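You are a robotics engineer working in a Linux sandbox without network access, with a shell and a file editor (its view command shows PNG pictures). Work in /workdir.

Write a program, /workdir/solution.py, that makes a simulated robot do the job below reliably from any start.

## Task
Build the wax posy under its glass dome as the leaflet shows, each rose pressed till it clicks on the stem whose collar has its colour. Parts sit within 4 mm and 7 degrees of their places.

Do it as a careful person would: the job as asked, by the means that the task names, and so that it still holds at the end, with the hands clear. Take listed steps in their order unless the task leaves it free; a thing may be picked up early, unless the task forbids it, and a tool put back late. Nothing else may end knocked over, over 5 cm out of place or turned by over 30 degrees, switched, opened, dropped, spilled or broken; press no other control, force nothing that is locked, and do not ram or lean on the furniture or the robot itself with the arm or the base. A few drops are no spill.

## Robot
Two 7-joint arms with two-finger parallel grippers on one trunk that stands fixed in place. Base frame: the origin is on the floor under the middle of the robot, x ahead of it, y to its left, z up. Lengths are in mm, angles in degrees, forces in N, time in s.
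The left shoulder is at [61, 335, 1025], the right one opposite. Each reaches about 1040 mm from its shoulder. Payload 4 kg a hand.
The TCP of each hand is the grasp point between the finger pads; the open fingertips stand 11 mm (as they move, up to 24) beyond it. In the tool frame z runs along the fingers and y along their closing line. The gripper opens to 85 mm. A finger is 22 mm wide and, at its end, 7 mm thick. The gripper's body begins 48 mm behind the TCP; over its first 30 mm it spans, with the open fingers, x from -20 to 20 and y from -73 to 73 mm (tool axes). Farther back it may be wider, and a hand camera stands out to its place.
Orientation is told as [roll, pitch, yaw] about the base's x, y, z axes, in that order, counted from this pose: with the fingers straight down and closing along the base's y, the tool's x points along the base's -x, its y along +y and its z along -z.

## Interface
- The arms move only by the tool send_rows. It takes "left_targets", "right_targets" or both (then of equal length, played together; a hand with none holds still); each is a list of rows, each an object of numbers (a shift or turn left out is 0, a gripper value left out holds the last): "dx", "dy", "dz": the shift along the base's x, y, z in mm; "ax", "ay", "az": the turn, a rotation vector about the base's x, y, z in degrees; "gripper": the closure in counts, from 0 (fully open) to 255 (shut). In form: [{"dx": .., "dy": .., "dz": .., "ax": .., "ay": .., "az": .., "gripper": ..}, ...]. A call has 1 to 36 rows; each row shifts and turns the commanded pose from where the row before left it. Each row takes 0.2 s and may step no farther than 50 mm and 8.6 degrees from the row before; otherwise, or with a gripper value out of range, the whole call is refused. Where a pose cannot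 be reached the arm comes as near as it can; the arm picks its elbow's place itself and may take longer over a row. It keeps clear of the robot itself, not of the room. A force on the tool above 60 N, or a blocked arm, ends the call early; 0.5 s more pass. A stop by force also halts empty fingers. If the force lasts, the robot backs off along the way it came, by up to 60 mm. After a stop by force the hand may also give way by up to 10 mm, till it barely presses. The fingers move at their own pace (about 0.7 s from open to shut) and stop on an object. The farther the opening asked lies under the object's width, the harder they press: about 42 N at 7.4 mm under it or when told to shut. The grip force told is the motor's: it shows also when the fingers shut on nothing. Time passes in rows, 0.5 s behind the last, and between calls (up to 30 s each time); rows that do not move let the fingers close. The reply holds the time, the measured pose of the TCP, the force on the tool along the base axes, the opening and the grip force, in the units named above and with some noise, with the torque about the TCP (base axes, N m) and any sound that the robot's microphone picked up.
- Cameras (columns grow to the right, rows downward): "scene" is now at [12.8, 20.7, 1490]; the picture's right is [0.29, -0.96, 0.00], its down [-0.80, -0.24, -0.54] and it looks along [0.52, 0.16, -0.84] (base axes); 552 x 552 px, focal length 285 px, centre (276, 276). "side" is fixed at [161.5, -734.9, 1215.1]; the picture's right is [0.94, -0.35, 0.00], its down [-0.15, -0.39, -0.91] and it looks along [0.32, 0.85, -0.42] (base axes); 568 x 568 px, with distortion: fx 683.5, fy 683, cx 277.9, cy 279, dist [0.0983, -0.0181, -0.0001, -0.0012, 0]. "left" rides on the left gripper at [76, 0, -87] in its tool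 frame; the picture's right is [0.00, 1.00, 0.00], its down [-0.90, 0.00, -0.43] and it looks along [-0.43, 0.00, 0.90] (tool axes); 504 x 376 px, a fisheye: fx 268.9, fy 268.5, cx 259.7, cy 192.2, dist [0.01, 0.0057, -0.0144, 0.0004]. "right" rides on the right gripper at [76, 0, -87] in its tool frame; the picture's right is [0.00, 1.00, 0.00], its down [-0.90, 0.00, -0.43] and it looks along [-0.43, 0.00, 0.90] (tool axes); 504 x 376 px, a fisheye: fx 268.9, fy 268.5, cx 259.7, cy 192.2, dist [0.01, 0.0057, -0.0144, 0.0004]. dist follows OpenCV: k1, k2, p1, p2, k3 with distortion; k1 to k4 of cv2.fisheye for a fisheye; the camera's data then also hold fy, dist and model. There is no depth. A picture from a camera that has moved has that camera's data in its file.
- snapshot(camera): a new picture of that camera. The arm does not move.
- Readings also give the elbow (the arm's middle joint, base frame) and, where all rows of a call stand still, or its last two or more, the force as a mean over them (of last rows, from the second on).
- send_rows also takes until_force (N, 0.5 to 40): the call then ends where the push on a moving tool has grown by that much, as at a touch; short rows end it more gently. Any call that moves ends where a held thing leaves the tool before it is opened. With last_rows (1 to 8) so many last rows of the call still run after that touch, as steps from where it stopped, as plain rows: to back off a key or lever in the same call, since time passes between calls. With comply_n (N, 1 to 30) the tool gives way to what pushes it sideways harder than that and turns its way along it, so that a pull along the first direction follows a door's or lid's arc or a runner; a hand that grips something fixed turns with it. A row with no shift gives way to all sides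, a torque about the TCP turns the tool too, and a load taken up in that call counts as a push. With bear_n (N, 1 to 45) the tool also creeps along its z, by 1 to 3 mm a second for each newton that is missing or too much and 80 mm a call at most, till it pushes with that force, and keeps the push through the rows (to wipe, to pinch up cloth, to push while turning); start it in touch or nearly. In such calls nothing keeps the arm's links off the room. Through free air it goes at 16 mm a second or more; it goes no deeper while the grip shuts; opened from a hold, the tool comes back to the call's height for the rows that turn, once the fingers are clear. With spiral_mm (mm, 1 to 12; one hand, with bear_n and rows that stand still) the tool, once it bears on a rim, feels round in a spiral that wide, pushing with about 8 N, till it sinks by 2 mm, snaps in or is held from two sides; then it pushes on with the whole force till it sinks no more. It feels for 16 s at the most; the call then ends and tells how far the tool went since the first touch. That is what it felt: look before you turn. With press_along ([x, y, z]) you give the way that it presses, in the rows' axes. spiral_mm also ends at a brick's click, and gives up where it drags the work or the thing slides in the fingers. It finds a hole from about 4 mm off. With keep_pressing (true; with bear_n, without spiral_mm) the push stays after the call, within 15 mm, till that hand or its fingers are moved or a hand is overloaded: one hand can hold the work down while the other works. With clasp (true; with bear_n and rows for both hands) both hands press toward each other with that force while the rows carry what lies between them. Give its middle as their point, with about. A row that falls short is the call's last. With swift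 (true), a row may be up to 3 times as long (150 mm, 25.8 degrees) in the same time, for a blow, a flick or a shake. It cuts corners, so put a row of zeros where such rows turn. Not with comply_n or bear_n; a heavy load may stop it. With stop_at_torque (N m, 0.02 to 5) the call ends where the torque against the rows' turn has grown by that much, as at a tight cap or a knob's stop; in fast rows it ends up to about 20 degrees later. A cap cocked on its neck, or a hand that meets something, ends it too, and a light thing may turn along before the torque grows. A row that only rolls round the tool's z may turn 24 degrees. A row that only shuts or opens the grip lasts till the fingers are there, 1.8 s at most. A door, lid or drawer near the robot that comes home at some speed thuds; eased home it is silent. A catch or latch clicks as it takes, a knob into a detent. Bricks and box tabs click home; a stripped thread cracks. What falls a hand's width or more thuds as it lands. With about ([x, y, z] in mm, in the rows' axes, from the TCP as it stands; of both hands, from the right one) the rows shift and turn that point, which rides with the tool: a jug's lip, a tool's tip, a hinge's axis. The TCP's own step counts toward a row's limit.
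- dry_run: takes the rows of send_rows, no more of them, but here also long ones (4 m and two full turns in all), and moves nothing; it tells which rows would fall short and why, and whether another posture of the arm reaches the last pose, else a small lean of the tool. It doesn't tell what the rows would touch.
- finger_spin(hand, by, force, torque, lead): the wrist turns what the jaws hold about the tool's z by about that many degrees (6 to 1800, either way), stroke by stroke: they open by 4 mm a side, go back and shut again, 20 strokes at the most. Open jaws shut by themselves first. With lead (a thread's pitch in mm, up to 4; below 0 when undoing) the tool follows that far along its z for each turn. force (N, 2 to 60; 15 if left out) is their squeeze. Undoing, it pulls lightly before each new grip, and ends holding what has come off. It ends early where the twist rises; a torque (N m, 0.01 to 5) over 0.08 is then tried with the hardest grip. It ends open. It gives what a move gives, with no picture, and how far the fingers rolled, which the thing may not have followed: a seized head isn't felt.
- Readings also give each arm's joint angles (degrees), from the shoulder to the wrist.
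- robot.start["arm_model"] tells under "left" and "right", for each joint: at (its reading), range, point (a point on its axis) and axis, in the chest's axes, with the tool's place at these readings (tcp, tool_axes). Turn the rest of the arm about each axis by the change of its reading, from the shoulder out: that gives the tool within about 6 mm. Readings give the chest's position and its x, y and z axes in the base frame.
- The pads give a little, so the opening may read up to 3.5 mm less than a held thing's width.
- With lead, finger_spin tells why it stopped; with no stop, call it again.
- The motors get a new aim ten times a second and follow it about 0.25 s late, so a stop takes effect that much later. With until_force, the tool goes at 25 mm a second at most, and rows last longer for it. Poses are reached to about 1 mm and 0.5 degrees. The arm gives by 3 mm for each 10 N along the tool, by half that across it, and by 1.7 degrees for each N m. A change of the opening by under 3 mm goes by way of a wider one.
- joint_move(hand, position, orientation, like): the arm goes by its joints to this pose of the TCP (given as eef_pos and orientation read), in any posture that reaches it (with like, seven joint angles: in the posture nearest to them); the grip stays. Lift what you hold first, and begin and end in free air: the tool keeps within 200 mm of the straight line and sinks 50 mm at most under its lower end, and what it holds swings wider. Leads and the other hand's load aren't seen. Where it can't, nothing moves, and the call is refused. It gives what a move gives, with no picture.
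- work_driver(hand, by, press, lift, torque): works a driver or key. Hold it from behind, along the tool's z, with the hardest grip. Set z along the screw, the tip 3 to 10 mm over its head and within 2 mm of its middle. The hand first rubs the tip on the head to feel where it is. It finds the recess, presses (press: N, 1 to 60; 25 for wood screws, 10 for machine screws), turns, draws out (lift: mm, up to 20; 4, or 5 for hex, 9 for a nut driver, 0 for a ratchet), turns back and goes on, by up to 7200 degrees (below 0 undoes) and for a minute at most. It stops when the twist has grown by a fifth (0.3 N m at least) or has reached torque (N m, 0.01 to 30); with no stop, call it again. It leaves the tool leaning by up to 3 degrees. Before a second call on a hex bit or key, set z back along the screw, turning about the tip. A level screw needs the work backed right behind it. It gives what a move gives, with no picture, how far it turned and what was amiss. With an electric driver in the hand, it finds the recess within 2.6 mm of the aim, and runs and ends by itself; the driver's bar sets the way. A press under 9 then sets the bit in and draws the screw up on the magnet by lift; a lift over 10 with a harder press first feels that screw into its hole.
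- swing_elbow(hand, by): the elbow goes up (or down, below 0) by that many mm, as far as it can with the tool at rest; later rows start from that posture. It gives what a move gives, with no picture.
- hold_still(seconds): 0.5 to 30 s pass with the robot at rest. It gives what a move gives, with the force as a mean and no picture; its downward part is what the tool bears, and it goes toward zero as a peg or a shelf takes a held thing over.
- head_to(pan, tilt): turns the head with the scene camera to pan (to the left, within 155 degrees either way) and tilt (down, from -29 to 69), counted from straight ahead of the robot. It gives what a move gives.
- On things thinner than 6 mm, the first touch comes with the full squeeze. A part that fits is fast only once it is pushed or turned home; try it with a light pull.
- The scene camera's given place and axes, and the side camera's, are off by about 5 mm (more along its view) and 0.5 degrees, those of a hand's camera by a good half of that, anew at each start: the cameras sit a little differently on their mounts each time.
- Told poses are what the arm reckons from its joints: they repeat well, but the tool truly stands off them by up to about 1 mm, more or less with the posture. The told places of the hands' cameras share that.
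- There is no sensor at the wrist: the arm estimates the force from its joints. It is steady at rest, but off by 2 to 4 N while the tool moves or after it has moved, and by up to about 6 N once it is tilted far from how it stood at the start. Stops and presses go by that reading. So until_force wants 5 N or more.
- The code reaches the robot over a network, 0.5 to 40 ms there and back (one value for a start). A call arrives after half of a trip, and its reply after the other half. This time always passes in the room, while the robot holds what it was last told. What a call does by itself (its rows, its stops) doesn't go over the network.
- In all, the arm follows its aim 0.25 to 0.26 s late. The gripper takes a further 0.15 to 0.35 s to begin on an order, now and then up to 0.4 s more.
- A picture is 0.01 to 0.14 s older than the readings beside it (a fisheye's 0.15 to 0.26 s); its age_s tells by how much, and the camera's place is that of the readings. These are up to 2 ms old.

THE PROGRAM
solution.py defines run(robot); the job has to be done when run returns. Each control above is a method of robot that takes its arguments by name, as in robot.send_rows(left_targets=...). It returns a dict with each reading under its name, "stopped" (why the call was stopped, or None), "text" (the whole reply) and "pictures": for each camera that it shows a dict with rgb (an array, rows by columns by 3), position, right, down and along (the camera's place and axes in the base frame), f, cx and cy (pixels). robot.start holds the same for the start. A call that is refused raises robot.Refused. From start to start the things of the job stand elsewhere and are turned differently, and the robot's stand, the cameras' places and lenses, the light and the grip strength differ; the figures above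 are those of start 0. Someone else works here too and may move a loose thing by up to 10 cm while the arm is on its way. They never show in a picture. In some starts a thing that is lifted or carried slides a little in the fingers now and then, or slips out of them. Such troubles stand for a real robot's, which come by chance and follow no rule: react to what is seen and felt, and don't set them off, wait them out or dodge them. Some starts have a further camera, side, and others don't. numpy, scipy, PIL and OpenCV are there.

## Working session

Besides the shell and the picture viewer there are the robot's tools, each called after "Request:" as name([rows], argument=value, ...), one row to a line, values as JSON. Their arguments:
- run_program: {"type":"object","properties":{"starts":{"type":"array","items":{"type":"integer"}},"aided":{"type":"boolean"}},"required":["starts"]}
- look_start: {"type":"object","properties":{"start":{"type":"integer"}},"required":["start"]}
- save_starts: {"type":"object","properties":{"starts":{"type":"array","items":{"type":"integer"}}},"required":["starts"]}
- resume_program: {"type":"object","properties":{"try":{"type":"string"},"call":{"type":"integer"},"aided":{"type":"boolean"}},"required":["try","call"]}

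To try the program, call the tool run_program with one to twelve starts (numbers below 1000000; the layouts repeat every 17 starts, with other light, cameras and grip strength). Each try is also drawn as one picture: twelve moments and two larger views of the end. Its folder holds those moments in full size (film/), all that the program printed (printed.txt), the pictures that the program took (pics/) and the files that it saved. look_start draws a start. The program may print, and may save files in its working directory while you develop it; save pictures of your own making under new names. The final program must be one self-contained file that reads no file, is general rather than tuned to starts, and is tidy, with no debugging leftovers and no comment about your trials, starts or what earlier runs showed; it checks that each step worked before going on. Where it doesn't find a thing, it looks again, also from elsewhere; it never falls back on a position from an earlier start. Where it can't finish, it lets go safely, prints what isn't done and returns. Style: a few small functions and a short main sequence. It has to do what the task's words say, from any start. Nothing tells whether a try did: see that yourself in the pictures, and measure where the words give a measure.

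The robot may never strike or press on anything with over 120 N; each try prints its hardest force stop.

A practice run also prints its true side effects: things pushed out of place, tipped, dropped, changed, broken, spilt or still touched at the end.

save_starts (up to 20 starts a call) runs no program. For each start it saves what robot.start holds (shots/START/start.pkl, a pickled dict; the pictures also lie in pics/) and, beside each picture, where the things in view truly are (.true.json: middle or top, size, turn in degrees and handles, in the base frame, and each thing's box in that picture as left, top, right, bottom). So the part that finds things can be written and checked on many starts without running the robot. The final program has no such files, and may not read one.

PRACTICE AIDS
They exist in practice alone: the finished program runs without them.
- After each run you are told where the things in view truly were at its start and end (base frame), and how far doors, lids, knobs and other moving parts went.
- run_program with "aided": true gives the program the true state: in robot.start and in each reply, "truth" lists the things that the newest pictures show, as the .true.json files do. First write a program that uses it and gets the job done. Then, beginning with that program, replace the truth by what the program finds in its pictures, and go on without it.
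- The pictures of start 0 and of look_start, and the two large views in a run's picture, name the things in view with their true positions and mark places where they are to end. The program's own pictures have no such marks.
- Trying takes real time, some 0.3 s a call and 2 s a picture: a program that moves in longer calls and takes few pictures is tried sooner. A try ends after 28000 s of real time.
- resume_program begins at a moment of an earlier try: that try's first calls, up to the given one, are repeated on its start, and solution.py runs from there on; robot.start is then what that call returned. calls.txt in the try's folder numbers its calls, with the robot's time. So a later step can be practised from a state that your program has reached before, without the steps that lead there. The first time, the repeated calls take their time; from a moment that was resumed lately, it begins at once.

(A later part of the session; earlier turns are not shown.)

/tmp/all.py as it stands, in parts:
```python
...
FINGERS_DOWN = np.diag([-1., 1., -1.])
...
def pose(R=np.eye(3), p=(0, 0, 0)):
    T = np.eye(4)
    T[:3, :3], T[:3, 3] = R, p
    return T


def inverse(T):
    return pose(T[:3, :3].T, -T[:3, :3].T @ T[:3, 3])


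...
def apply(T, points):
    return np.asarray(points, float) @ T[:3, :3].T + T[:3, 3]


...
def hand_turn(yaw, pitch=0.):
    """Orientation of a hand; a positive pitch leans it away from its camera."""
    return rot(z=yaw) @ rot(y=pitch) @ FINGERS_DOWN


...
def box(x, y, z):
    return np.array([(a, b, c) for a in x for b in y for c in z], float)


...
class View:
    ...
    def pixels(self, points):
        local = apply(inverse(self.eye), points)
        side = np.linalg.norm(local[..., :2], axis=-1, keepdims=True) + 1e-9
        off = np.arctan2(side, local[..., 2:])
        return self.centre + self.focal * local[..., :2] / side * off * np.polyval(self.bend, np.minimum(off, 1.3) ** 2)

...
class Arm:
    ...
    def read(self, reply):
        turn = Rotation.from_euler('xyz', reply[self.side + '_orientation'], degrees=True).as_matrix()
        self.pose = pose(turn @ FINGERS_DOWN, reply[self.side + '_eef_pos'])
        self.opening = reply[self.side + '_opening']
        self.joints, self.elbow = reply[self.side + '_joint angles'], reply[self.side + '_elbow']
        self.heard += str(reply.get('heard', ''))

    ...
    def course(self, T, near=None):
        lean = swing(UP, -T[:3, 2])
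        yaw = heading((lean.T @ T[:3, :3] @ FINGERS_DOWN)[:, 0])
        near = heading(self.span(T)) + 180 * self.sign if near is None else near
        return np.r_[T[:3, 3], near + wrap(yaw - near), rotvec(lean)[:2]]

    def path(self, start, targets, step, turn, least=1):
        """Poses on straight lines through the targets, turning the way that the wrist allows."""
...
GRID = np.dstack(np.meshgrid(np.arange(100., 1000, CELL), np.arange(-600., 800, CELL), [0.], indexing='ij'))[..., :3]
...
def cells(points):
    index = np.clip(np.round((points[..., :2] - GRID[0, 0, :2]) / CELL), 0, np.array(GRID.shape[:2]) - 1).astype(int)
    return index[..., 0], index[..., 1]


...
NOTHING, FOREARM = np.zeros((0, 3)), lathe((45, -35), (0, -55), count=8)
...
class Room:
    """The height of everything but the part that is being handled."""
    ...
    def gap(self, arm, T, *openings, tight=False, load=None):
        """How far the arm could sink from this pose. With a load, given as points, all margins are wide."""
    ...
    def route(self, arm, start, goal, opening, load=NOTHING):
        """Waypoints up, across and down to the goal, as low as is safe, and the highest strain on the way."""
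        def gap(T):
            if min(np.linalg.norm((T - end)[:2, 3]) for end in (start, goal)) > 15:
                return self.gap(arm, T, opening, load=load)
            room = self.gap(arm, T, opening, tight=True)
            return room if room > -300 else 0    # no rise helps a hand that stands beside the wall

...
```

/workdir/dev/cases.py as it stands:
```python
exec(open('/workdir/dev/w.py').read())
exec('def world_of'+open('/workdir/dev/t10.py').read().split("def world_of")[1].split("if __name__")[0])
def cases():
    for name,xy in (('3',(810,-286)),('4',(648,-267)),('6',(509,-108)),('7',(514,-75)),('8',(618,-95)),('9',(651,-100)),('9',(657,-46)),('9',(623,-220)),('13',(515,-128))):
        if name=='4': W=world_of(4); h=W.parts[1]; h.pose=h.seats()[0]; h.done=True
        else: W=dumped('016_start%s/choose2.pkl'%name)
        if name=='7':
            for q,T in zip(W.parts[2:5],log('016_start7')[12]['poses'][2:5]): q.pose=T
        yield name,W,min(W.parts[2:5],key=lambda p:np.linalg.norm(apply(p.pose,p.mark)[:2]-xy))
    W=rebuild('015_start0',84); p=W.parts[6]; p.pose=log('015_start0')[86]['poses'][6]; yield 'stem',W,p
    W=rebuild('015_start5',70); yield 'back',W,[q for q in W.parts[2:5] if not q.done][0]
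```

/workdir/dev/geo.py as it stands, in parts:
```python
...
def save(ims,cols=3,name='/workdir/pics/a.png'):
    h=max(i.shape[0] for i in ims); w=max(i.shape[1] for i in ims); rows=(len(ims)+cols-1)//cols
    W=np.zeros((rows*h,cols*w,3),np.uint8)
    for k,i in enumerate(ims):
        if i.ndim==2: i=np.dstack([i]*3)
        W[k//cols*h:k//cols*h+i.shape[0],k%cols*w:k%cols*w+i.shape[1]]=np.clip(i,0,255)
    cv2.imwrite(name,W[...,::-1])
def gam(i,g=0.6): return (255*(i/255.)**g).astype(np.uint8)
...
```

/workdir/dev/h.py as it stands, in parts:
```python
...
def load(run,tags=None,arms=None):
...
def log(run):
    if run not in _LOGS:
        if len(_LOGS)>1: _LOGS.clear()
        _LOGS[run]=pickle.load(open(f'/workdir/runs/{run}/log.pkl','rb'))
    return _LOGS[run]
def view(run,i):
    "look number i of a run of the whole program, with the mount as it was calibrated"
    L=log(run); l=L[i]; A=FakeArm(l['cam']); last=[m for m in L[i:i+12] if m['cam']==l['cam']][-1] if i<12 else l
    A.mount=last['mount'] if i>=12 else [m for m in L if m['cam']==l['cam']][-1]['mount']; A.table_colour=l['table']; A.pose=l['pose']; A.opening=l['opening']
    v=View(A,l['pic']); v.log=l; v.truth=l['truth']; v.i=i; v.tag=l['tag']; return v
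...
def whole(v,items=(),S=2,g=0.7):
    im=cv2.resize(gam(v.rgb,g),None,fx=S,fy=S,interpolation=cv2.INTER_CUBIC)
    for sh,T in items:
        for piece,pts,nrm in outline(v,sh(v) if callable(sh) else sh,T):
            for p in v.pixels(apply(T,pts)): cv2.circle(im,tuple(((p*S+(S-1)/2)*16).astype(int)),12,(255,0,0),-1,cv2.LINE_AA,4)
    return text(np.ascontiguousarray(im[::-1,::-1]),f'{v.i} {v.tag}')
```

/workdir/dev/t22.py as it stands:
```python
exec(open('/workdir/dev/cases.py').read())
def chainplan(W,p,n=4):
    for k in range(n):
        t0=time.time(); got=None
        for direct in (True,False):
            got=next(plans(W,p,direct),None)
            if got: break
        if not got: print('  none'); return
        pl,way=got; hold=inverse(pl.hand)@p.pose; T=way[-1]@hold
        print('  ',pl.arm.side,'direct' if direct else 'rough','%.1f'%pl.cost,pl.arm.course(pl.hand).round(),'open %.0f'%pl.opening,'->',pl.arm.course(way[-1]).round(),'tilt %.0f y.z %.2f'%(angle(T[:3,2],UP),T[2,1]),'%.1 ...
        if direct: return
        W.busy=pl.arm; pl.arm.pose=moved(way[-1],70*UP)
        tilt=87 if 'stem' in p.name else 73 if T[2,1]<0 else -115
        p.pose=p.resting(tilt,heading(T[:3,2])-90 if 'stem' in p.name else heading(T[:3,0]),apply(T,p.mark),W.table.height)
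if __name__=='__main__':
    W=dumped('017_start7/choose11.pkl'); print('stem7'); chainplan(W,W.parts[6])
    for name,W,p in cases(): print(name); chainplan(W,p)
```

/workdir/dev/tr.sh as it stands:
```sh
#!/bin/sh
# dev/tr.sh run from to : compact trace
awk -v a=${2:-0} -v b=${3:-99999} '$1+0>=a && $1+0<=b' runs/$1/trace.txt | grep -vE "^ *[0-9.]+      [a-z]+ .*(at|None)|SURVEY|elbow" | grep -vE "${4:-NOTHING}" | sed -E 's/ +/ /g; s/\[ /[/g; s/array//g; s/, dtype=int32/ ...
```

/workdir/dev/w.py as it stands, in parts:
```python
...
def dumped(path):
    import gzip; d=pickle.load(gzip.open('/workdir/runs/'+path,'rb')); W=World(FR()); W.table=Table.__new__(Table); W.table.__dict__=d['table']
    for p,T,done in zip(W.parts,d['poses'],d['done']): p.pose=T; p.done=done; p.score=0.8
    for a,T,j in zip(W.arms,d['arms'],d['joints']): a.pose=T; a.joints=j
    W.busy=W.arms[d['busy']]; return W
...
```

```bash
cd /workdir; W=210 dev/tr.sh 020_start7 280 970 "look" | head -70
```

```text
 291.1 PLAN 3 leaf right ROUGH cost 3.1 [581.6 -219.2 767.6 -150. 0. 0. ] open 36 lean 73 cpu 14.8
 299.1 still True score 0.99/0.87 moved [-0.1 0.6 0. ] at [589.4 -215. 743.8] tilt 73 yaw 114 ERR [-1.6 -0. 0.8] tt 73 yaw 114.0
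 302.1 still True score 0.95/0.87 moved [0.1 -0. 0. ] at [589.6 -215. 743.8] tilt 73 yaw 114 ERR [-1.4 -0. 0.8] tt 73 yaw 114.0
 305.2 take True opening 22.8 F [-0.4, 0.5, 1.6]
 326.1 feel left 0.5 of 11 xy [-0.4 0.6] steps [2.4 2.1 3.4 2. 2.9 2.2 2.3 2.9 2.6 1.7 0.3] Fz [1 1 6]
 328.5 laid down [338.6 180.3 837.1 -174.8 0.6 -0. ]
 439.6 INSPECT leaf score 0.94 at [346.9 182.3 744. ] tilt 73 yaw 88 ERR [-1.1 0.3 1. ] tt 73 yaw 88.0 cpu 1
 453.8 INSPECT leaf score 0.69 at [489.4 -72.6 757.8] tilt 108 yaw -163 ERR [-1.6 1.4 2.8] tt 80 yaw 18.0 cpu 5
 466.6 dry right hand would fall short: row 4 (row 4: the arm would meet the robot's body; short by 60.0 mm and 8.0 degrees; another posture of the arm reaches the last pose)
 466.6 dry right hand would fall short: row 4 (row 4: the arm would meet the robot's body; short by 60.0 mm and 8.0 degrees; another posture of the arm reaches the last pose)
 466.6 PLAN 4 leaf right direct cost 5.7 [327.2 182.9 764.6 -181.7 -1.1 -37. ] open 36 lean 36 cpu 0.5
 479.6 still True score 1.00/0.94 moved [-0.7 -0.2 -0. ] at [346.2 182.1 744. ] tilt 73 yaw 88 ERR [-1.8 0.1 1. ] tt 73 yaw 88.0
 482.5 still True score 0.99/0.94 moved [0.2 -0.1 -0. ] at [346.4 182.1 744. ] tilt 73 yaw 88 ERR [-1.6 0.1 1. ] tt 73 yaw 88.0
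 485.9 take True opening 22.8 F [0.3, -2.0, 5.9]
 492.4 reply {'stopped': 'stopped in row 22 (right hand): the held thing left the tool; the commanded pose is now the measured one', 'stopped in row 22 (right hand)': 'the held thing left the tool; the commande
 492.4 MISHAP the right arm was stopped: stopped in row 22 (right hand): the held thing left the tool; the commanded pose is now the measured one send<go<travel (([431.2, 105.1, 905.2, -89. , -23.6, -22.6]), ([
 791.6 INSPECT leaf score 0.70 at [491.3 -74.4 755.4] tilt 110 yaw -167 ERR [0.3 -0.4 0.4] tt 80 yaw 18.0 cpu 3
 791.6 PLAN 5 leaf right ROUGH cost 33.0 [494.5 -73.7 774. -150. -7.5 13. ] open 62 lean 104 cpu 5.6
 808.6 still False score 0.38/0.70 moved [0. 0. 0.] at [491.3 -74.4 755.4] tilt 110 yaw -167 ERR [0.3 -0.4 0.4] tt 80 yaw 18.0
 808.6 take False opening 62.4 F [-0.5, 0.4, 1.1]
 825.1 INSPECT leaf score 0.71 at [490.3 -74.5 757.1] tilt 110 yaw -164 ERR [-0.7 -0.5 2.1] tt 80 yaw 18.0 cpu 3
 825.1 PLAN 6 leaf right ROUGH cost 30.3 [485.8 -75.1 774.7 -195. 3.9 14.5] open 58 lean 116 cpu 5.6
 843.6 still False score 0.38/0.71 moved [0. 0. 0.] at [490.3 -74.5 757.1] tilt 110 yaw -164 ERR [-0.7 -0.5 2.1] tt 80 yaw 18.0
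 843.6 take False opening 58.4 F [-0.5, 0.7, 0.0]
 861.5 INSPECT leaf score 0.72 at [490.7 -75. 753.4] tilt 78 yaw 19 ERR [-0.3 -1. -1.6] tt 80 yaw 18.0 cpu 2
 861.5 PLAN 7 leaf right ROUGH cost 8.7 [493.2 -81.9 776.6 -60. 0. 0. ] open 32 lean 78 cpu 5.3
 875.4 still True score 0.72/0.72 moved [-0. -0. -0.] at [490.3 -75.2 753.4] tilt 78 yaw 16 ERR [-0.7 -1.2 -1.6] tt 80 yaw 18.0
 878.3 still True score 0.69/0.72 moved [-0.2 -0.2 -0. ] at [490.1 -75.4 753.4] tilt 78 yaw 16 ERR [-0.9 -1.4 -1.6] tt 80 yaw 18.0
 880.3 touch left 7.2
 881.7 take False opening 32.4 F [-1.3, 0.7, 0.2]
 897.6 INSPECT leaf score 0.75 at [490.3 -74.6 756.6] tilt 109 yaw -165 ERR [0.3 -0.6 1.6] tt 80 yaw 18.0 cpu 4
 897.6 PLAN 8 leaf right ROUGH cost 31.6 [494.7 -72.4 774.3 -135. -21.2 21.2] open 59 lean 92 cpu 4.2
 914.0 still False score 0.31/0.75 moved [0. 0. 0.] at [490.3 -74.6 756.6] tilt 109 yaw -165 ERR [0.3 -0.6 1.6] tt 80 yaw 18.0
 914.0 take False opening 59.2 F [-0.1, -0.3, -0.4]
 930.5 INSPECT leaf score 0.76 at [489.9 -74.5 757.2] tilt 108 yaw -164 ERR [-0.1 -0.5 2.2] tt 80 yaw 18.0 cpu 5
 944.8 PLAN 9 leaf left ROUGH cost 30.0 [494.3 -72.3 774.3 45. -21.2 21.2] open 59 lean 91 cpu 4.4
 955.1 still True score 0.65/0.76 moved [-1.5 0.7 -0. ] at [488.7 -73.8 757.2] tilt 108 yaw -161 ERR [-1.3 0.2 2.2] tt 80 yaw 18.0
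 958.0 still True score 0.66/0.76 moved [0.4 -0.2 -0. ] at [489. -74. 757.2] tilt 108 yaw -162 ERR [-1. 0. 2.2] tt 80 yaw 18.0
 962.2 take True opening 4.4 F [2.6, -1.9, 5.5]
 966.8 reply {'stopped': 'stopped in row 14 (left hand): the held thing left the tool; the commanded pose is now the measured one', 'stopped in row 14 (left hand)': 'the held thing left the tool; the commanded 
 966.8 MISHAP the left arm was stopped: stopped in row 14 (left hand): the held thing left the tool; the commanded pose is now the measured one send<go<travel (([520.9, -75.5, 789.6, 101.2, -7.6, 1.9]), ([46, 5
 968.1 MISHAP the leaf is no longer held send<go<travel (([521.7, -75.2, 793.9, 101.3, -7.7, 1.8]), ([46, 53, 18, 71, -26, 55, 58]))
 969.5 MISHAP the leaf is no longer held send<go<travel (([521.5, -75.1, 793.4, 101.3, -7.7, 1.9]), ([46, 53, 18, 71, -26, 55, 58]))
```

View /workdir/runs/020_start7/film.png

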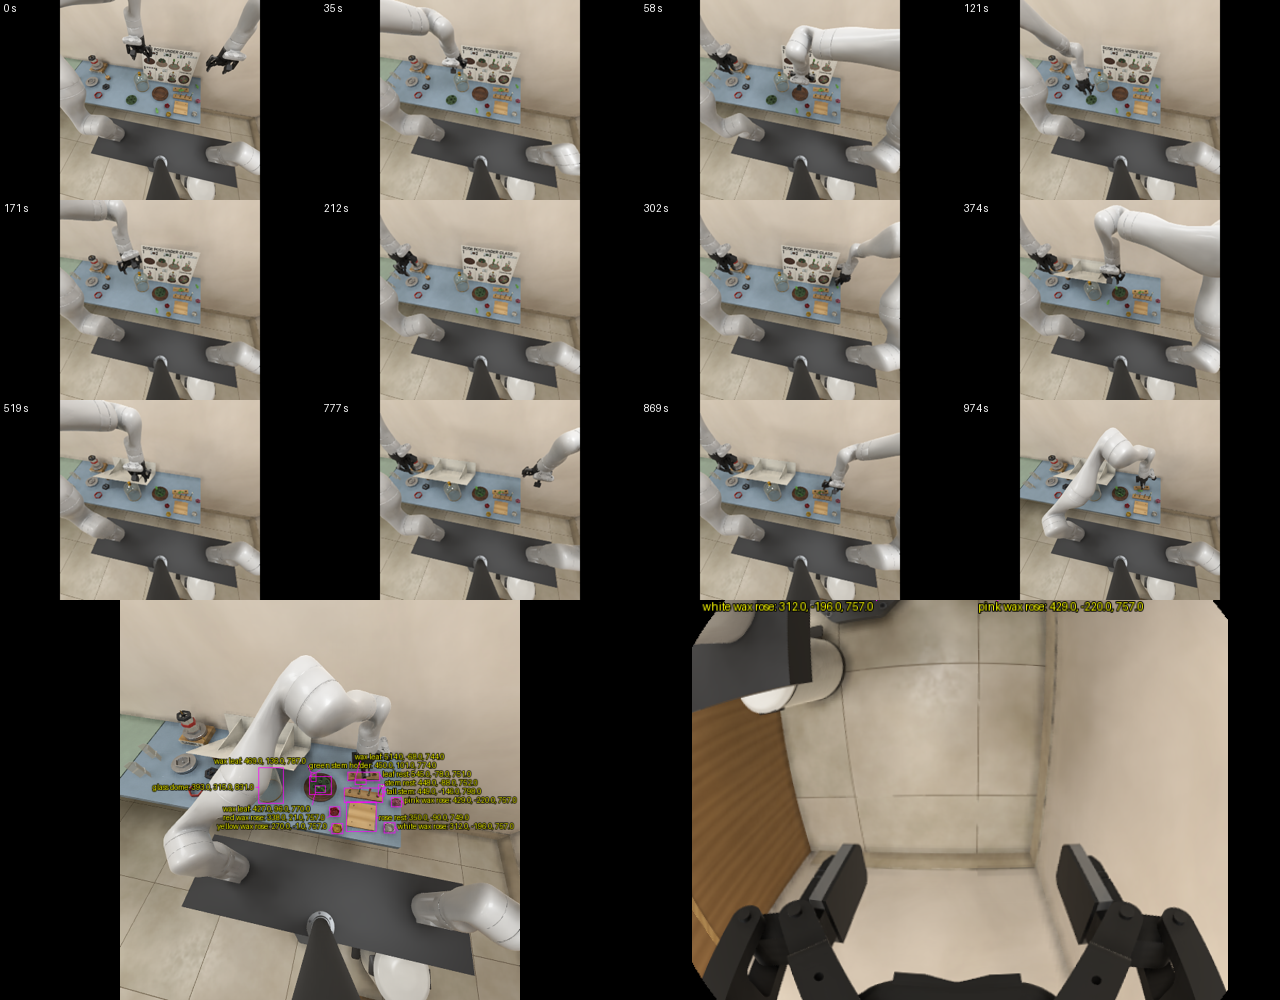

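```bash
cd /workdir; W=210 dev/tr.sh 020_start7 300 445 | head -40; grep -n "" runs/020_start7/calls.txt | awk '$0 ~ / 3[0-7][0-9]\.[0-9]/' | cut -c1-200 | head -60
```

```text
 302.1 look 33 take [580.9 -218.8 802.2 -150. 0. -0.2] j [22 45 18 87 -17 49 31]
 302.1 still True score 0.95/0.87 moved [0.1 -0. 0. ] at [589.6 -215. 743.8] tilt 73 yaw 114 ERR [-1.4 -0. 0.8] tt 73 yaw 114.0
 305.2 take True opening 22.8 F [-0.4, 0.5, 1.6]
 326.1 feel left 0.5 of 11 xy [-0.4 0.6] steps [2.4 2.1 3.4 2. 2.9 2.2 2.3 2.9 2.6 1.7 0.3] Fz [1 1 6]
 328.5 laid down [338.6 180.3 837.1 -174.8 0.6 -0. ]
 338.8 MISHAP the left arm fell short go<travel<look_from (([380.9, 550.8, 904.8, 90.5, -0.4, -0. ]), ([-18, 21, 21, 109, -10, 50, 135]))
 430.6 look 44 look_from<inspect [310. 246.7 850.2 5.2 0. -0.1] j [9 15 -10 135 5 30 150]
 435.5 look 45 look_from<inspect [289.9 180.3 850.8 0.1 -0.5 0.3] j [22 16 -11 133 5 31 142]
 439.6 look 46 look_from<inspect [310.5 116.4 850.4 0.1 -0.2 -0.1] j [31 21 -11 124 7 34 131]
 439.6 INSPECT leaf score 0.94 at [346.9 182.3 744. ] tilt 73 yaw 88 ERR [-1.1 0.3 1. ] tt 73 yaw 88.0 cpu 1
 444.9 look 47 look_from<inspect [458.7 -1.8 856.5 0.1 -0.1 0.1] j [33 39 -10 86 7 54 134]
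263:263 301.1 s send_rows
264:264 302.1 s send_rows
265:265 302.1 s snapshot
266:266 304.0 s send_rows
267:267 305.2 s send_rows
268:268 310.2 s dry_run
269:269 311.7 s send_rows
270:270 316.1 s send_rows
271:271 317.4 s send_rows
272:272 318.1 s send_rows
273:273 318.8 s send_rows
274:274 319.5 s send_rows
275:275 320.3 s send_rows
276:276 321.0 s send_rows
277:277 321.7 s send_rows
278:278 322.4 s send_rows
279:279 323.2 s send_rows
280:280 323.9 s send_rows
281:281 324.6 s send_rows
282:282 325.3 s send_rows
283:283 326.1 s send_rows
284:284 327.2 s send_rows
285:285 328.5 s send_rows
286:286 330.3 s send_rows
287:287 332.8 s send_rows
288:288 336.1 s send_rows
289:289 337.6 s send_rows
290:290 338.8 s send_rows
291:291 341.0 s send_rows
292:292 342.7 s send_rows
293:293 343.7 s send_rows
294:294 345.8 s send_rows
295:295 346.5 s send_rows
296:296 348.0 s send_rows
297:297 348.9 s send_rows
298:298 348.9 s snapshot
299:299 349.8 s send_rows
300:300 350.9 s send_rows
301:301 351.6 s send_rows
302:302 352.7 s send_rows
303:303 353.6 s send_rows
304:304 353.7 s snapshot
305:305 354.4 s send_rows
306:306 355.9 s send_rows
307:307 356.7 s send_rows
308:308 357.8 s send_rows
309:309 358.7 s send_rows
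310:310 358.7 s snapshot
311:311 359.5 s send_rows
312:312 360.6 s send_rows
313:313 361.4 s send_rows
314:314 362.5 s send_rows
315:315 363.4 s send_rows
316:316 363.4 s snapshot
317:317 364.2 s send_rows
318:318 367.1 s send_rows
319:319 367.9 s send_rows
320:320 368.6 s send_rows
321:321 372.6 s send_rows
322:322 373.6 s send_rows
```

```bash
cd /workdir; cat > /tmp/a.py <<'E'
exec(open('/workdir/dev/h.py').read())
L=log('020_start7')
for i in range(30,45):
    l=L[i]; print(i,l['t'],l['cam'],l['tag'],l['pose'][:3,3].round(),[ (t['name'],t['centre']) for t in l['truth'] if t['name'] in('leaflet','glass dome','leaf rest')])
save([whole(view('020_start7',i),S=1) for i in (32,33,34,35,36,37)],3)
E
python3 /tmp/a.py
```

```text
30 260.3 left aim<put<install_one [461. 118. 857.] [('glass dome', [494.0, 271.0, 831.0]), ('leaflet', [634.0, 70.0, 888.0]), ('leaf rest', [525.0, -73.0, 751.0])]
31 270.6 left put<install_one<install [460. 118. 852.] [('glass dome', [494.0, 271.0, 831.0]), ('leaflet', [634.0, 70.0, 888.0]), ('leaf rest', [525.0, -73.0, 751.0])]
32 299.1 right take<install_one<install [ 581. -220.  837.] [('glass dome', [494.0, 271.0, 831.0]), ('leaf rest', [525.0, -73.0, 751.0])]
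33 302.1 right take<install_one<install [ 581. -219.  802.] [('glass dome', [494.0, 271.0, 831.0]), ('leaf rest', [525.0, -73.0, 751.0])]
34 348.9 left look_from<sweep<survey [ 400.  425. 1001.] [('glass dome', [398.0, 315.0, 831.0]), ('leaflet', [531.0, 401.0, 852.0])]
35 353.6 left look_from<sweep<survey [ 481.  375. 1000.] [('glass dome', [398.0, 315.0, 831.0]), ('leaflet', [531.0, 401.0, 852.0])]
36 358.7 left look_from<sweep<survey [ 480.  256. 1000.] [('glass dome', [398.0, 315.0, 831.0]), ('leaflet', [531.0, 401.0, 852.0])]
37 363.4 left look_from<sweep<survey [ 380.  206. 1000.] [('glass dome', [398.0, 315.0, 831.0]), ('leaflet', [531.0, 401.0, 852.0])]
38 375.8 right look_from<sweep<survey [ 380.  125. 1001.] [('glass dome', [398.0, 315.0, 831.0])]
39 380.8 right look_from<sweep<survey [ 400.   75. 1001.] [('glass dome', [398.0, 315.0, 831.0])]
40 385.6 right look_from<sweep<survey [ 400.  -24. 1001.] [('glass dome', [398.0, 315.0, 831.0])]
41 390.4 right look_from<sweep<survey [ 380.  -74. 1000.] [('glass dome', [398.0, 315.0, 831.0])]
42 395.1 right look_from<sweep<survey [ 380. -174. 1000.] [('glass dome', [398.0, 315.0, 831.0])]
43 400.2 right look_from<sweep<survey [ 480. -224. 1001.] [('glass dome', [398.0, 315.0, 831.0])]
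44 430.6 left look_from<inspect<install_one [310. 247. 850.] [('glass dome', [393.0, 315.0, 831.0]), ('leaflet', [541.0, 399.0, 841.0])]
```

View /workdir/pics/a.png

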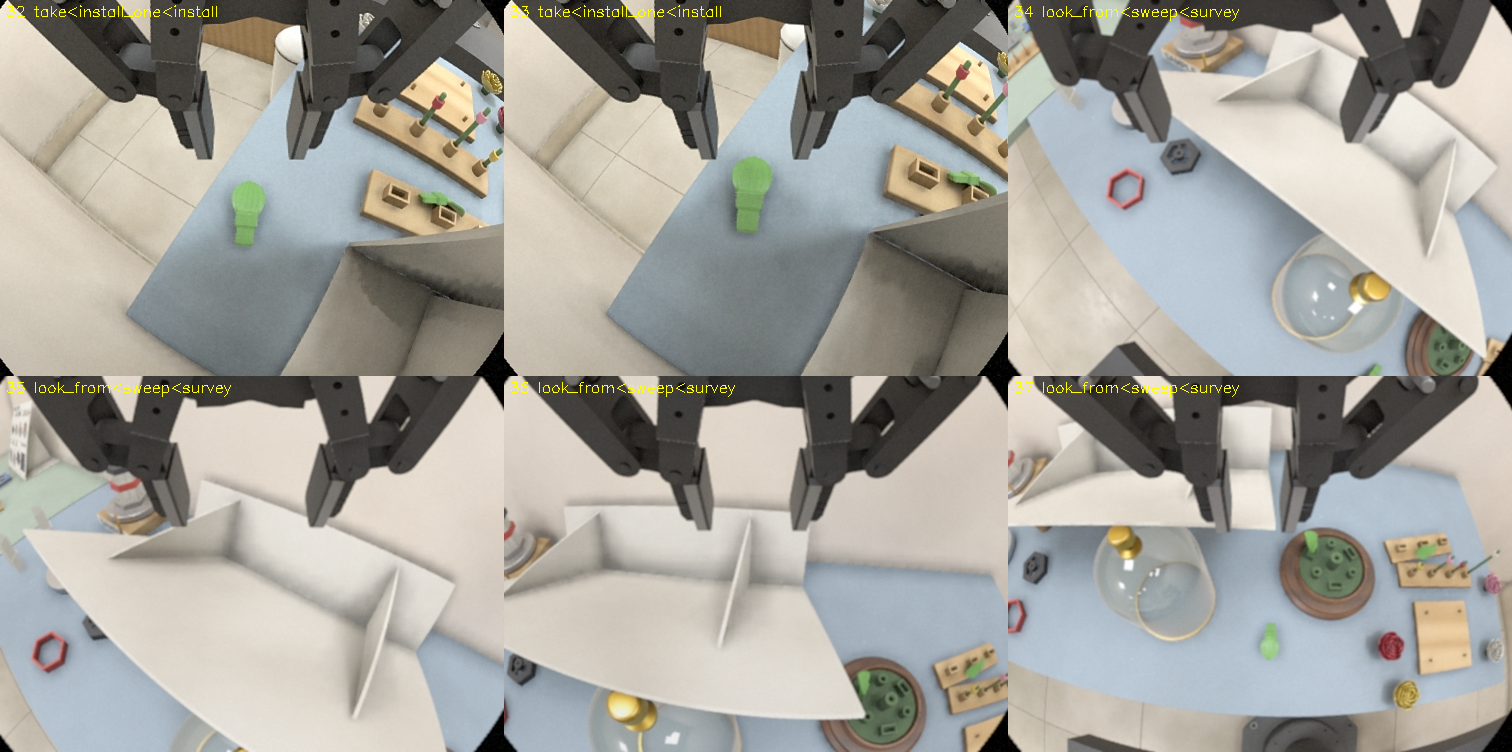

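```bash
cd /workdir; cat > /tmp/a.py <<'E'
exec(open('/workdir/dev/t22.py').read().split("if __name__")[0])
W=dumped('020_start7/choose3.pkl'); 
R=W.table.relief
print([t for t in log('020_start7')[30]['truth'] if t['name']=='leaflet'])
for x in (570,590,610,640,680,700,720):
    row=R[cells(np.array([x,0.]))[0]]; ys=GRID[0,(row>745),1]; print(x,ys.min() if len(ys) else None,ys.max() if len(ys) else None,row.max())
p=min(W.parts[2:5],key=lambda p:abs(p.pose[1,3]+215)); arm=W.arms[1]
hand=pose(hand_turn(-150),[581,-219,767.6]); hold=inverse(hand)@p.pose; arm.pose=hand
room=Room(W,p); goal=pose(hand_turn(-175),[338.6,180.3,793])
way,s=room.route(arm,hand,goal,22.8,apply(hold,p.corners)); print([arm.course(T).round() for T in way],s)
for T in arm.path(hand,way,12,3)[::2]: print(arm.course(T).round(),'%.0f %.0f'%(room.gap(arm,T,22.8,load=NOTHING),room.gap(arm,T,22.8,tight=True)), apply(T,[96,0,-90]).round())
E
python3 /tmp/a.py
```

```text
[{'name': 'leaflet', 'centre': [634.0, 70.0, 888.0], 'size': [420.0, 115.0, 296.0], 'yaw': -90.0, 'tilt': 0, 'foot_top_z': [740.0, 1036.0]}]
570 None None 738.9703
590 -142.0 798.0 765.0211
610 -142.0 798.0 817.1229
640 -142.0 798.0 895.2756
680 -142.0 798.0 999.4792
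700 -600.0 798.0 2000.0
720 -600.0 798.0 2000.0
[array([ 581., -219.,  874., -150.,    0.,    0.]), array([ 339.,  180.,  874., -175.,    0.,    0.]), array([ 339.,  180.,  793., -175.,    0.,    0.])] 0.5571201166643112
[ 581. -219.  779. -150.    0.    0.] 8 16 [ 664. -171.  869.]
[ 581. -219.  803. -150.    0.    0.] 32 40 [ 664. -171.  893.]
[ 581. -219.  827. -150.    0.    0.] 56 63 [ 664. -171.  917.]
[ 581. -219.  850. -150.    0.    0.] 79 87 [ 664. -171.  940.]
[ 581. -219.  874. -150.    0.    0.] 103 111 [ 664. -171.  964.]
[ 569. -199.  874. -151.    0.    0.] 4 29 [ 653. -152.  964.]
[ 556. -178.  874. -153.    0.    0.] 9 29 [ 641. -134.  964.]
[ 544. -158.  874. -154.    0.    0.] 35 55 [ 630. -115.  964.]
[ 531. -137.  874. -155.    0.    0.] 67 86 [618. -97. 964.]
[ 519. -117.  874. -156.    0.    0.] 78 88 [607. -78. 964.]
[ 506.  -96.  874. -158.    0.    0.] 78 94 [595. -60. 964.]
[ 494.  -76.  874. -159.    0.    0.] 80 92 [584. -41. 964.]
[ 482.  -55.  874. -160.    0.    0.] 84 100 [572. -23. 964.]
[ 469.  -35.  874. -162.    0.    0.] 52 100 [560.  -4. 964.]
[ 457.  -14.  874. -163.    0.    0.] 51 62 [548.  14. 964.]
[ 444.    6.  874. -164.    0.    0.] 65 101 [537.  33. 964.]
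[ 432.   27.  874. -165.    0.    0.] 74 88 [525.  51. 964.]
[ 419.   47.  874. -167.    0.    0.] 64 82 [513.  69. 964.]
[ 407.   68.  874. -168.    0.    0.] 66 82 [501.  88. 964.]
[ 395.   88.  874. -169.    0.    0.] 68 82 [489. 106. 964.]
[ 382.  109.  874. -171.    0.    0.] 74 91 [477. 124. 964.]
[ 370.  129.  874. -172.    0.    0.] 83 100 [465. 143. 964.]
[ 357.  150.  874. -173.    0.    0.] 103 111 [453. 161. 964.]
[ 345.  170.  874. -174.    0.    0.] 103 111 [440. 179. 964.]
[ 339.  180.  863. -175.    0.    0.] 91 99 [434. 189. 953.]
[ 339.  180.  839. -175.    0.    0.] 68 76 [434. 189. 929.]
[ 339.  180.  816. -175.    0.    0.] 45 53 [434. 189. 906.]
[ 339.  180.  793. -175.    0.    0.] 22 30 [434. 189. 883.]
```

```bash
cd /workdir; cat > /tmp/a.py <<'E'
exec(open('/workdir/dev/h.py').read())
import json
from PIL import Image
ims=[]
for d in ('shots/7','shots/0','shots/3','shots/12'):
    try: s=pickle.load(open(d+'/start.pkl','rb'))
    except Exception as e: print(d,e); continue
    if 'side' not in s['pictures']: print(d,'no side'); continue
    c=s['pictures']['side']; print({k:v for k,v in c.items() if k!='rgb'})
    for side in ('left','right'):
        T=pose(Rotation.from_euler('xyz',s[side+'_orientation'],degrees=True).as_matrix()@FINGERS_DOWN,s[side+'_eef_pos'])
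        R=np.c_[c['right'],c['down'],c['along']]
        def px(P):
            K=np.array([[c['f'],0,c['cx']],[0,c.get('fy',c['f']),c['cy']],[0,0,1.]])
            return cv2.projectPoints((P-c['position'])@R,np.zeros(3),np.zeros(3),K,np.array(c.get('dist',[0.]*5)))[0][:,0]
        u,v=px(apply(T,[[20,0,-80]]))[0].round().astype(int); S=4;h=75
        if not(0<u<568 and -30<v<568): continue
        im=cv2.warpAffine(gam(c['rgb'].astype(np.float32),0.6),np.array([[S,0,-(u-h)*S+1.5],[0,S,-(v-h)*S+1.5]],float),(2*h*S,2*h*S),flags=cv2.INTER_CUBIC)
        for P in (box([38,96],[-13,13],[-113,-80]),box([37,72],[-46,46],[-160,-135]),[[76,0,-87]]):
            for q in px(apply(T,P)): cv2.circle(im,tuple(((q-[u-h,v-h])*S+1.5).astype(int)),3,(255,0,0),-1)
        ims.append(im)
save(ims[:4],2)
E
python3 /tmp/a.py; ls shots
```

```text
{'position': array([ -31.6,  861.2, 1175.1]), 'right': array([-0.92, -0.39,  0.  ]), 'down': array([-0.13,  0.31, -0.94]), 'along': array([ 0.37, -0.86, -0.34]), 'f': 623.3, 'cx': 277.9, 'cy': 279.0, 'fy': 622.9, 'dist': array([ 0.1 , -0.02, -0.  , -0.  ,  0.  ]), 'model': 'radial', 'age_s': 0.084}
{'position': array([ 161.5, -734.9, 1215.1]), 'right': array([ 0.94, -0.35,  0.  ]), 'down': array([-0.15, -0.39, -0.91]), 'along': array([ 0.32,  0.85, -0.42]), 'f': 683.5, 'cx': 277.9, 'cy': 279.0, 'fy': 683.0, 'dist': array([ 0.1 , -0.02, -0.  , -0.  ,  0.  ]), 'model': 'radial', 'age_s': 0.033}
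{'position': array([ 147. , -770.2, 1244.2]), 'right': array([ 0.87, -0.5 ,  0.  ]), 'down': array([-0.2 , -0.34, -0.92]), 'along': array([ 0.46,  0.8 , -0.39]), 'f': 530.3, 'cx': 277.9, 'cy': 279.0, 'fy': 529.9, 'dist': array([ 0.1 , -0.02, -0.  , -0.  ,  0.  ]), 'model': 'radial', 'age_s': 0.046}
{'position': array([ -32.1, -721.6, 1140.3]), 'right': array([ 0.86, -0.5 ,  0.  ]), 'down': array([-0.18, -0.3 , -0.94]), 'along': array([ 0.47,  0.81, -0.35]), 'f': 528.4, 'cx': 277.9, 'cy': 279.0, 'fy': 528.1, 'dist': array([ 0.1 , -0.02, -0.  , -0.  ,  0.  ]), 'model': 'radial', 'age_s': 0.032}
0
1
10
11
12
13
14
15
16
2
3
4
5
6
7
8
9
```

View /workdir/pics/a.png

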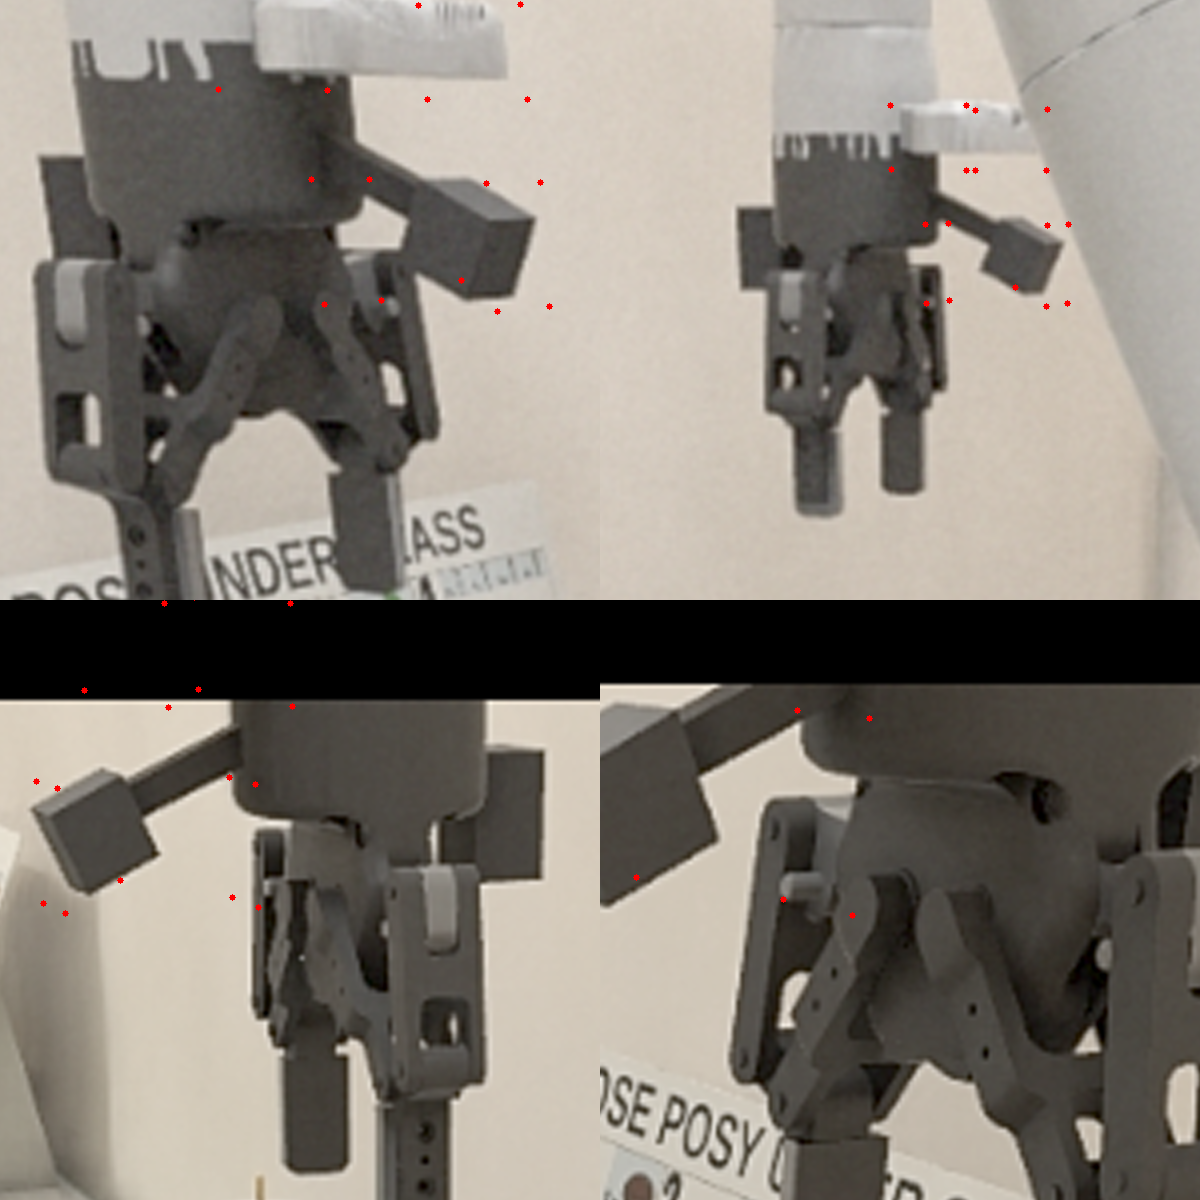

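```bash
cd /workdir; cat > /tmp/a.py <<'E'
exec(open('/workdir/dev/h.py').read())
ims=[]
L=log('020_start7')
for i in (1,3,8,10,33,32):
    v=view('020_start7',i); im=cv2.resize(gam(v.rgb,0.7),None,fx=1.5,fy=1.5)
    for ang,col in ((21,(255,0,0)),(15,(0,255,0))):
        for y in (-140,280):
            P=np.array([[576.5+h*np.tan(np.radians(ang)),y,740+h] for h in np.linspace(0,296,20)])
            for q in v.pixels(P): cv2.circle(im,tuple((q*1.5).astype(int)),2,col,-1)
    ims.append(np.ascontiguousarray(im[::-1,::-1]))
save(ims,2)
E
python3 /tmp/a.py
```

```text
(no output)
```

View /workdir/pics/a.png

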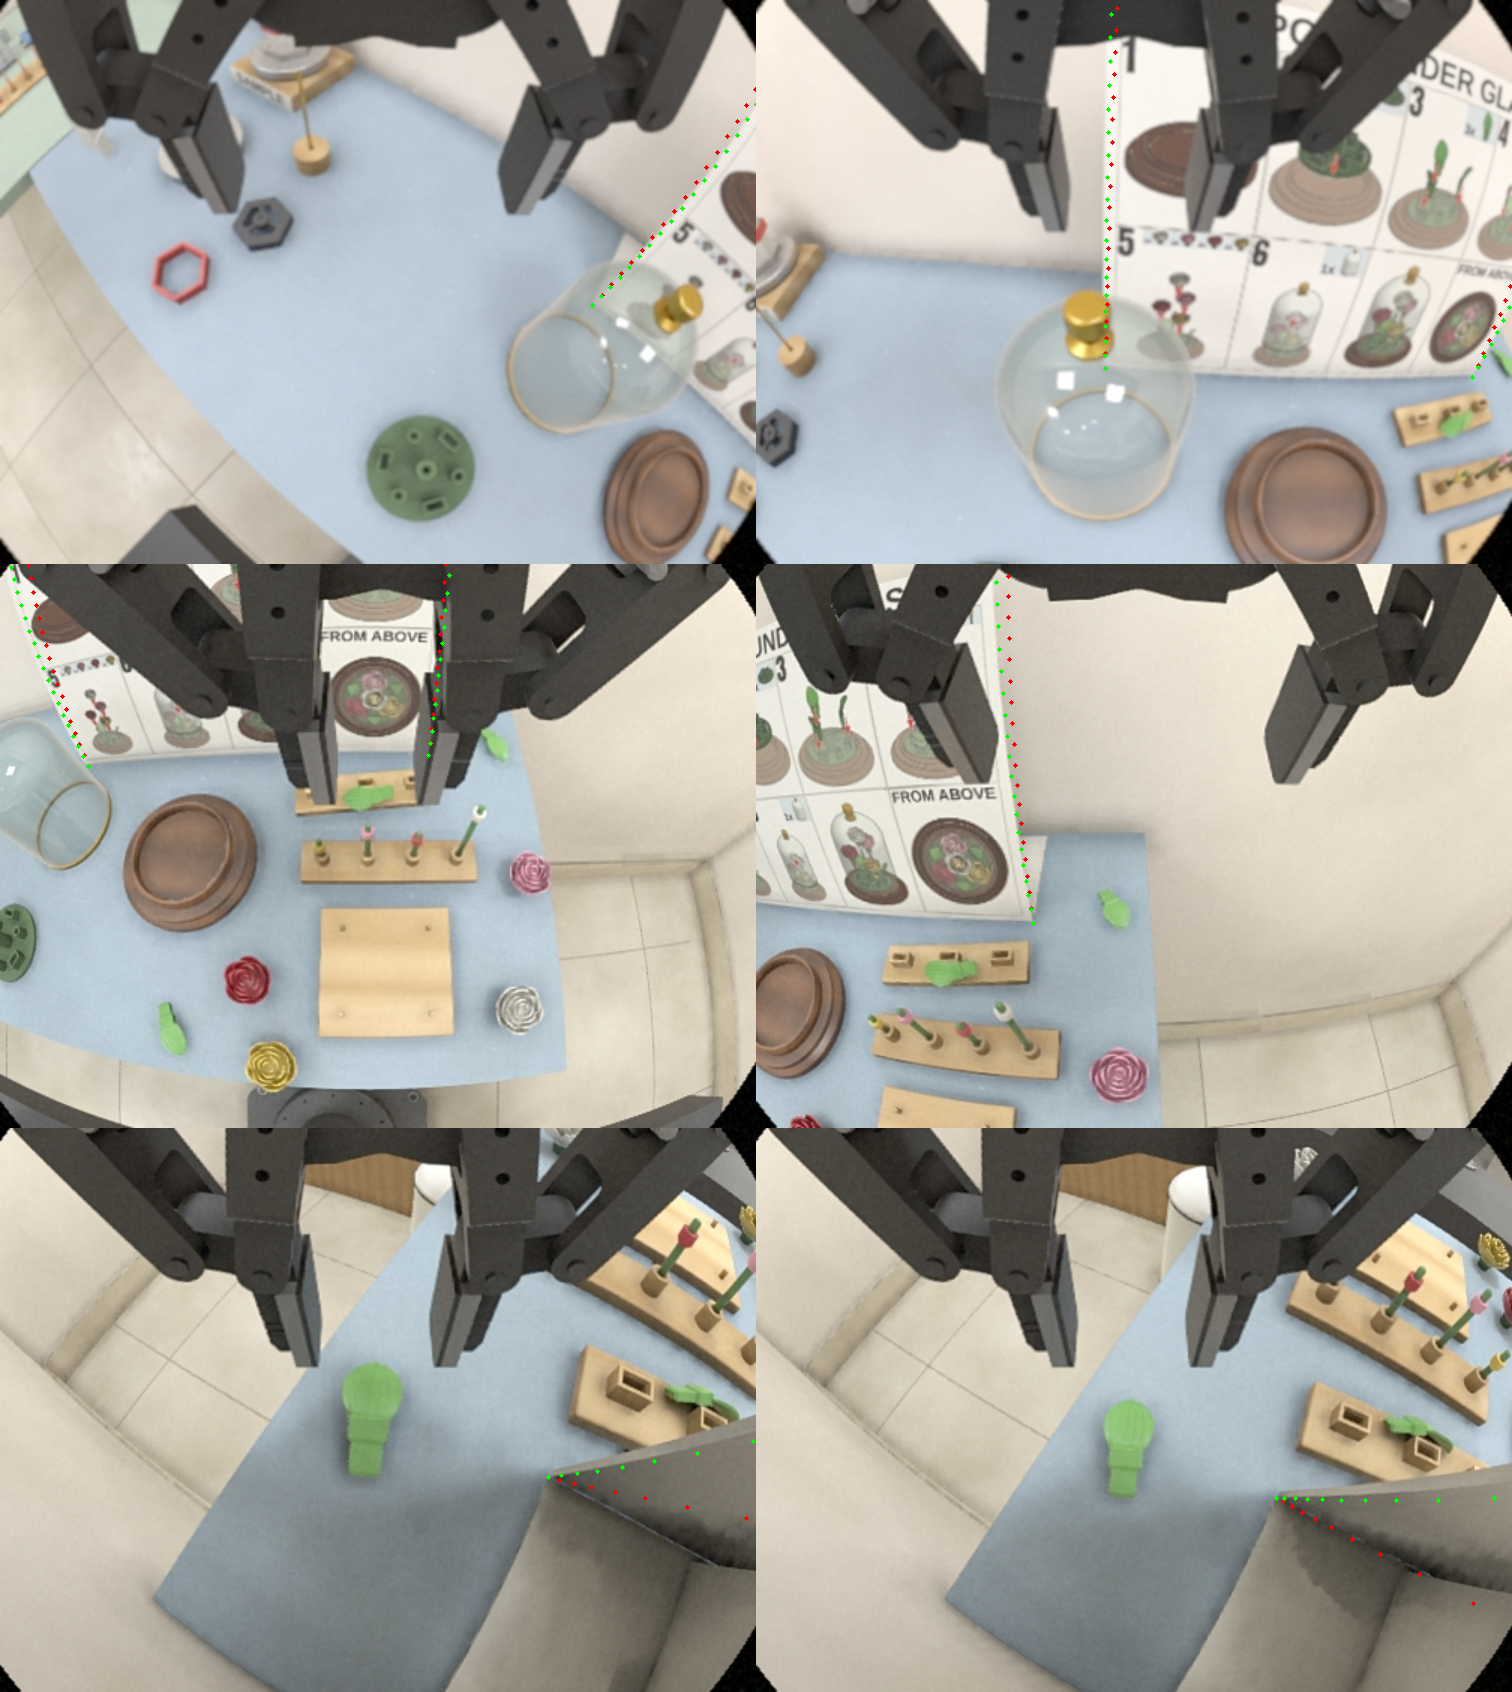

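```bash
cd /workdir; cat > /tmp/a.py <<'E'
exec(open('/workdir/dev/h.py').read())
ims=[]
L=log('020_start7')
for i in (33,32,10,9):
    v=view('020_start7',i); im=cv2.resize(gam(v.rgb,0.7),None,fx=1.5,fy=1.5)
    for ang,col in ((12,(255,0,0)),(10,(0,255,0))):
        for y in (-140,280):
            P=np.array([[576.5+h*np.tan(np.radians(ang)),y,740+h] for h in np.linspace(0,296,30)])
            for q in v.pixels(P): cv2.circle(im,tuple((q*1.5).astype(int)),2,col,-1)
    ims.append(np.ascontiguousarray(im[::-1,::-1]))
save(ims,2)
E
python3 /tmp/a.py
```

```text
(no output)
```

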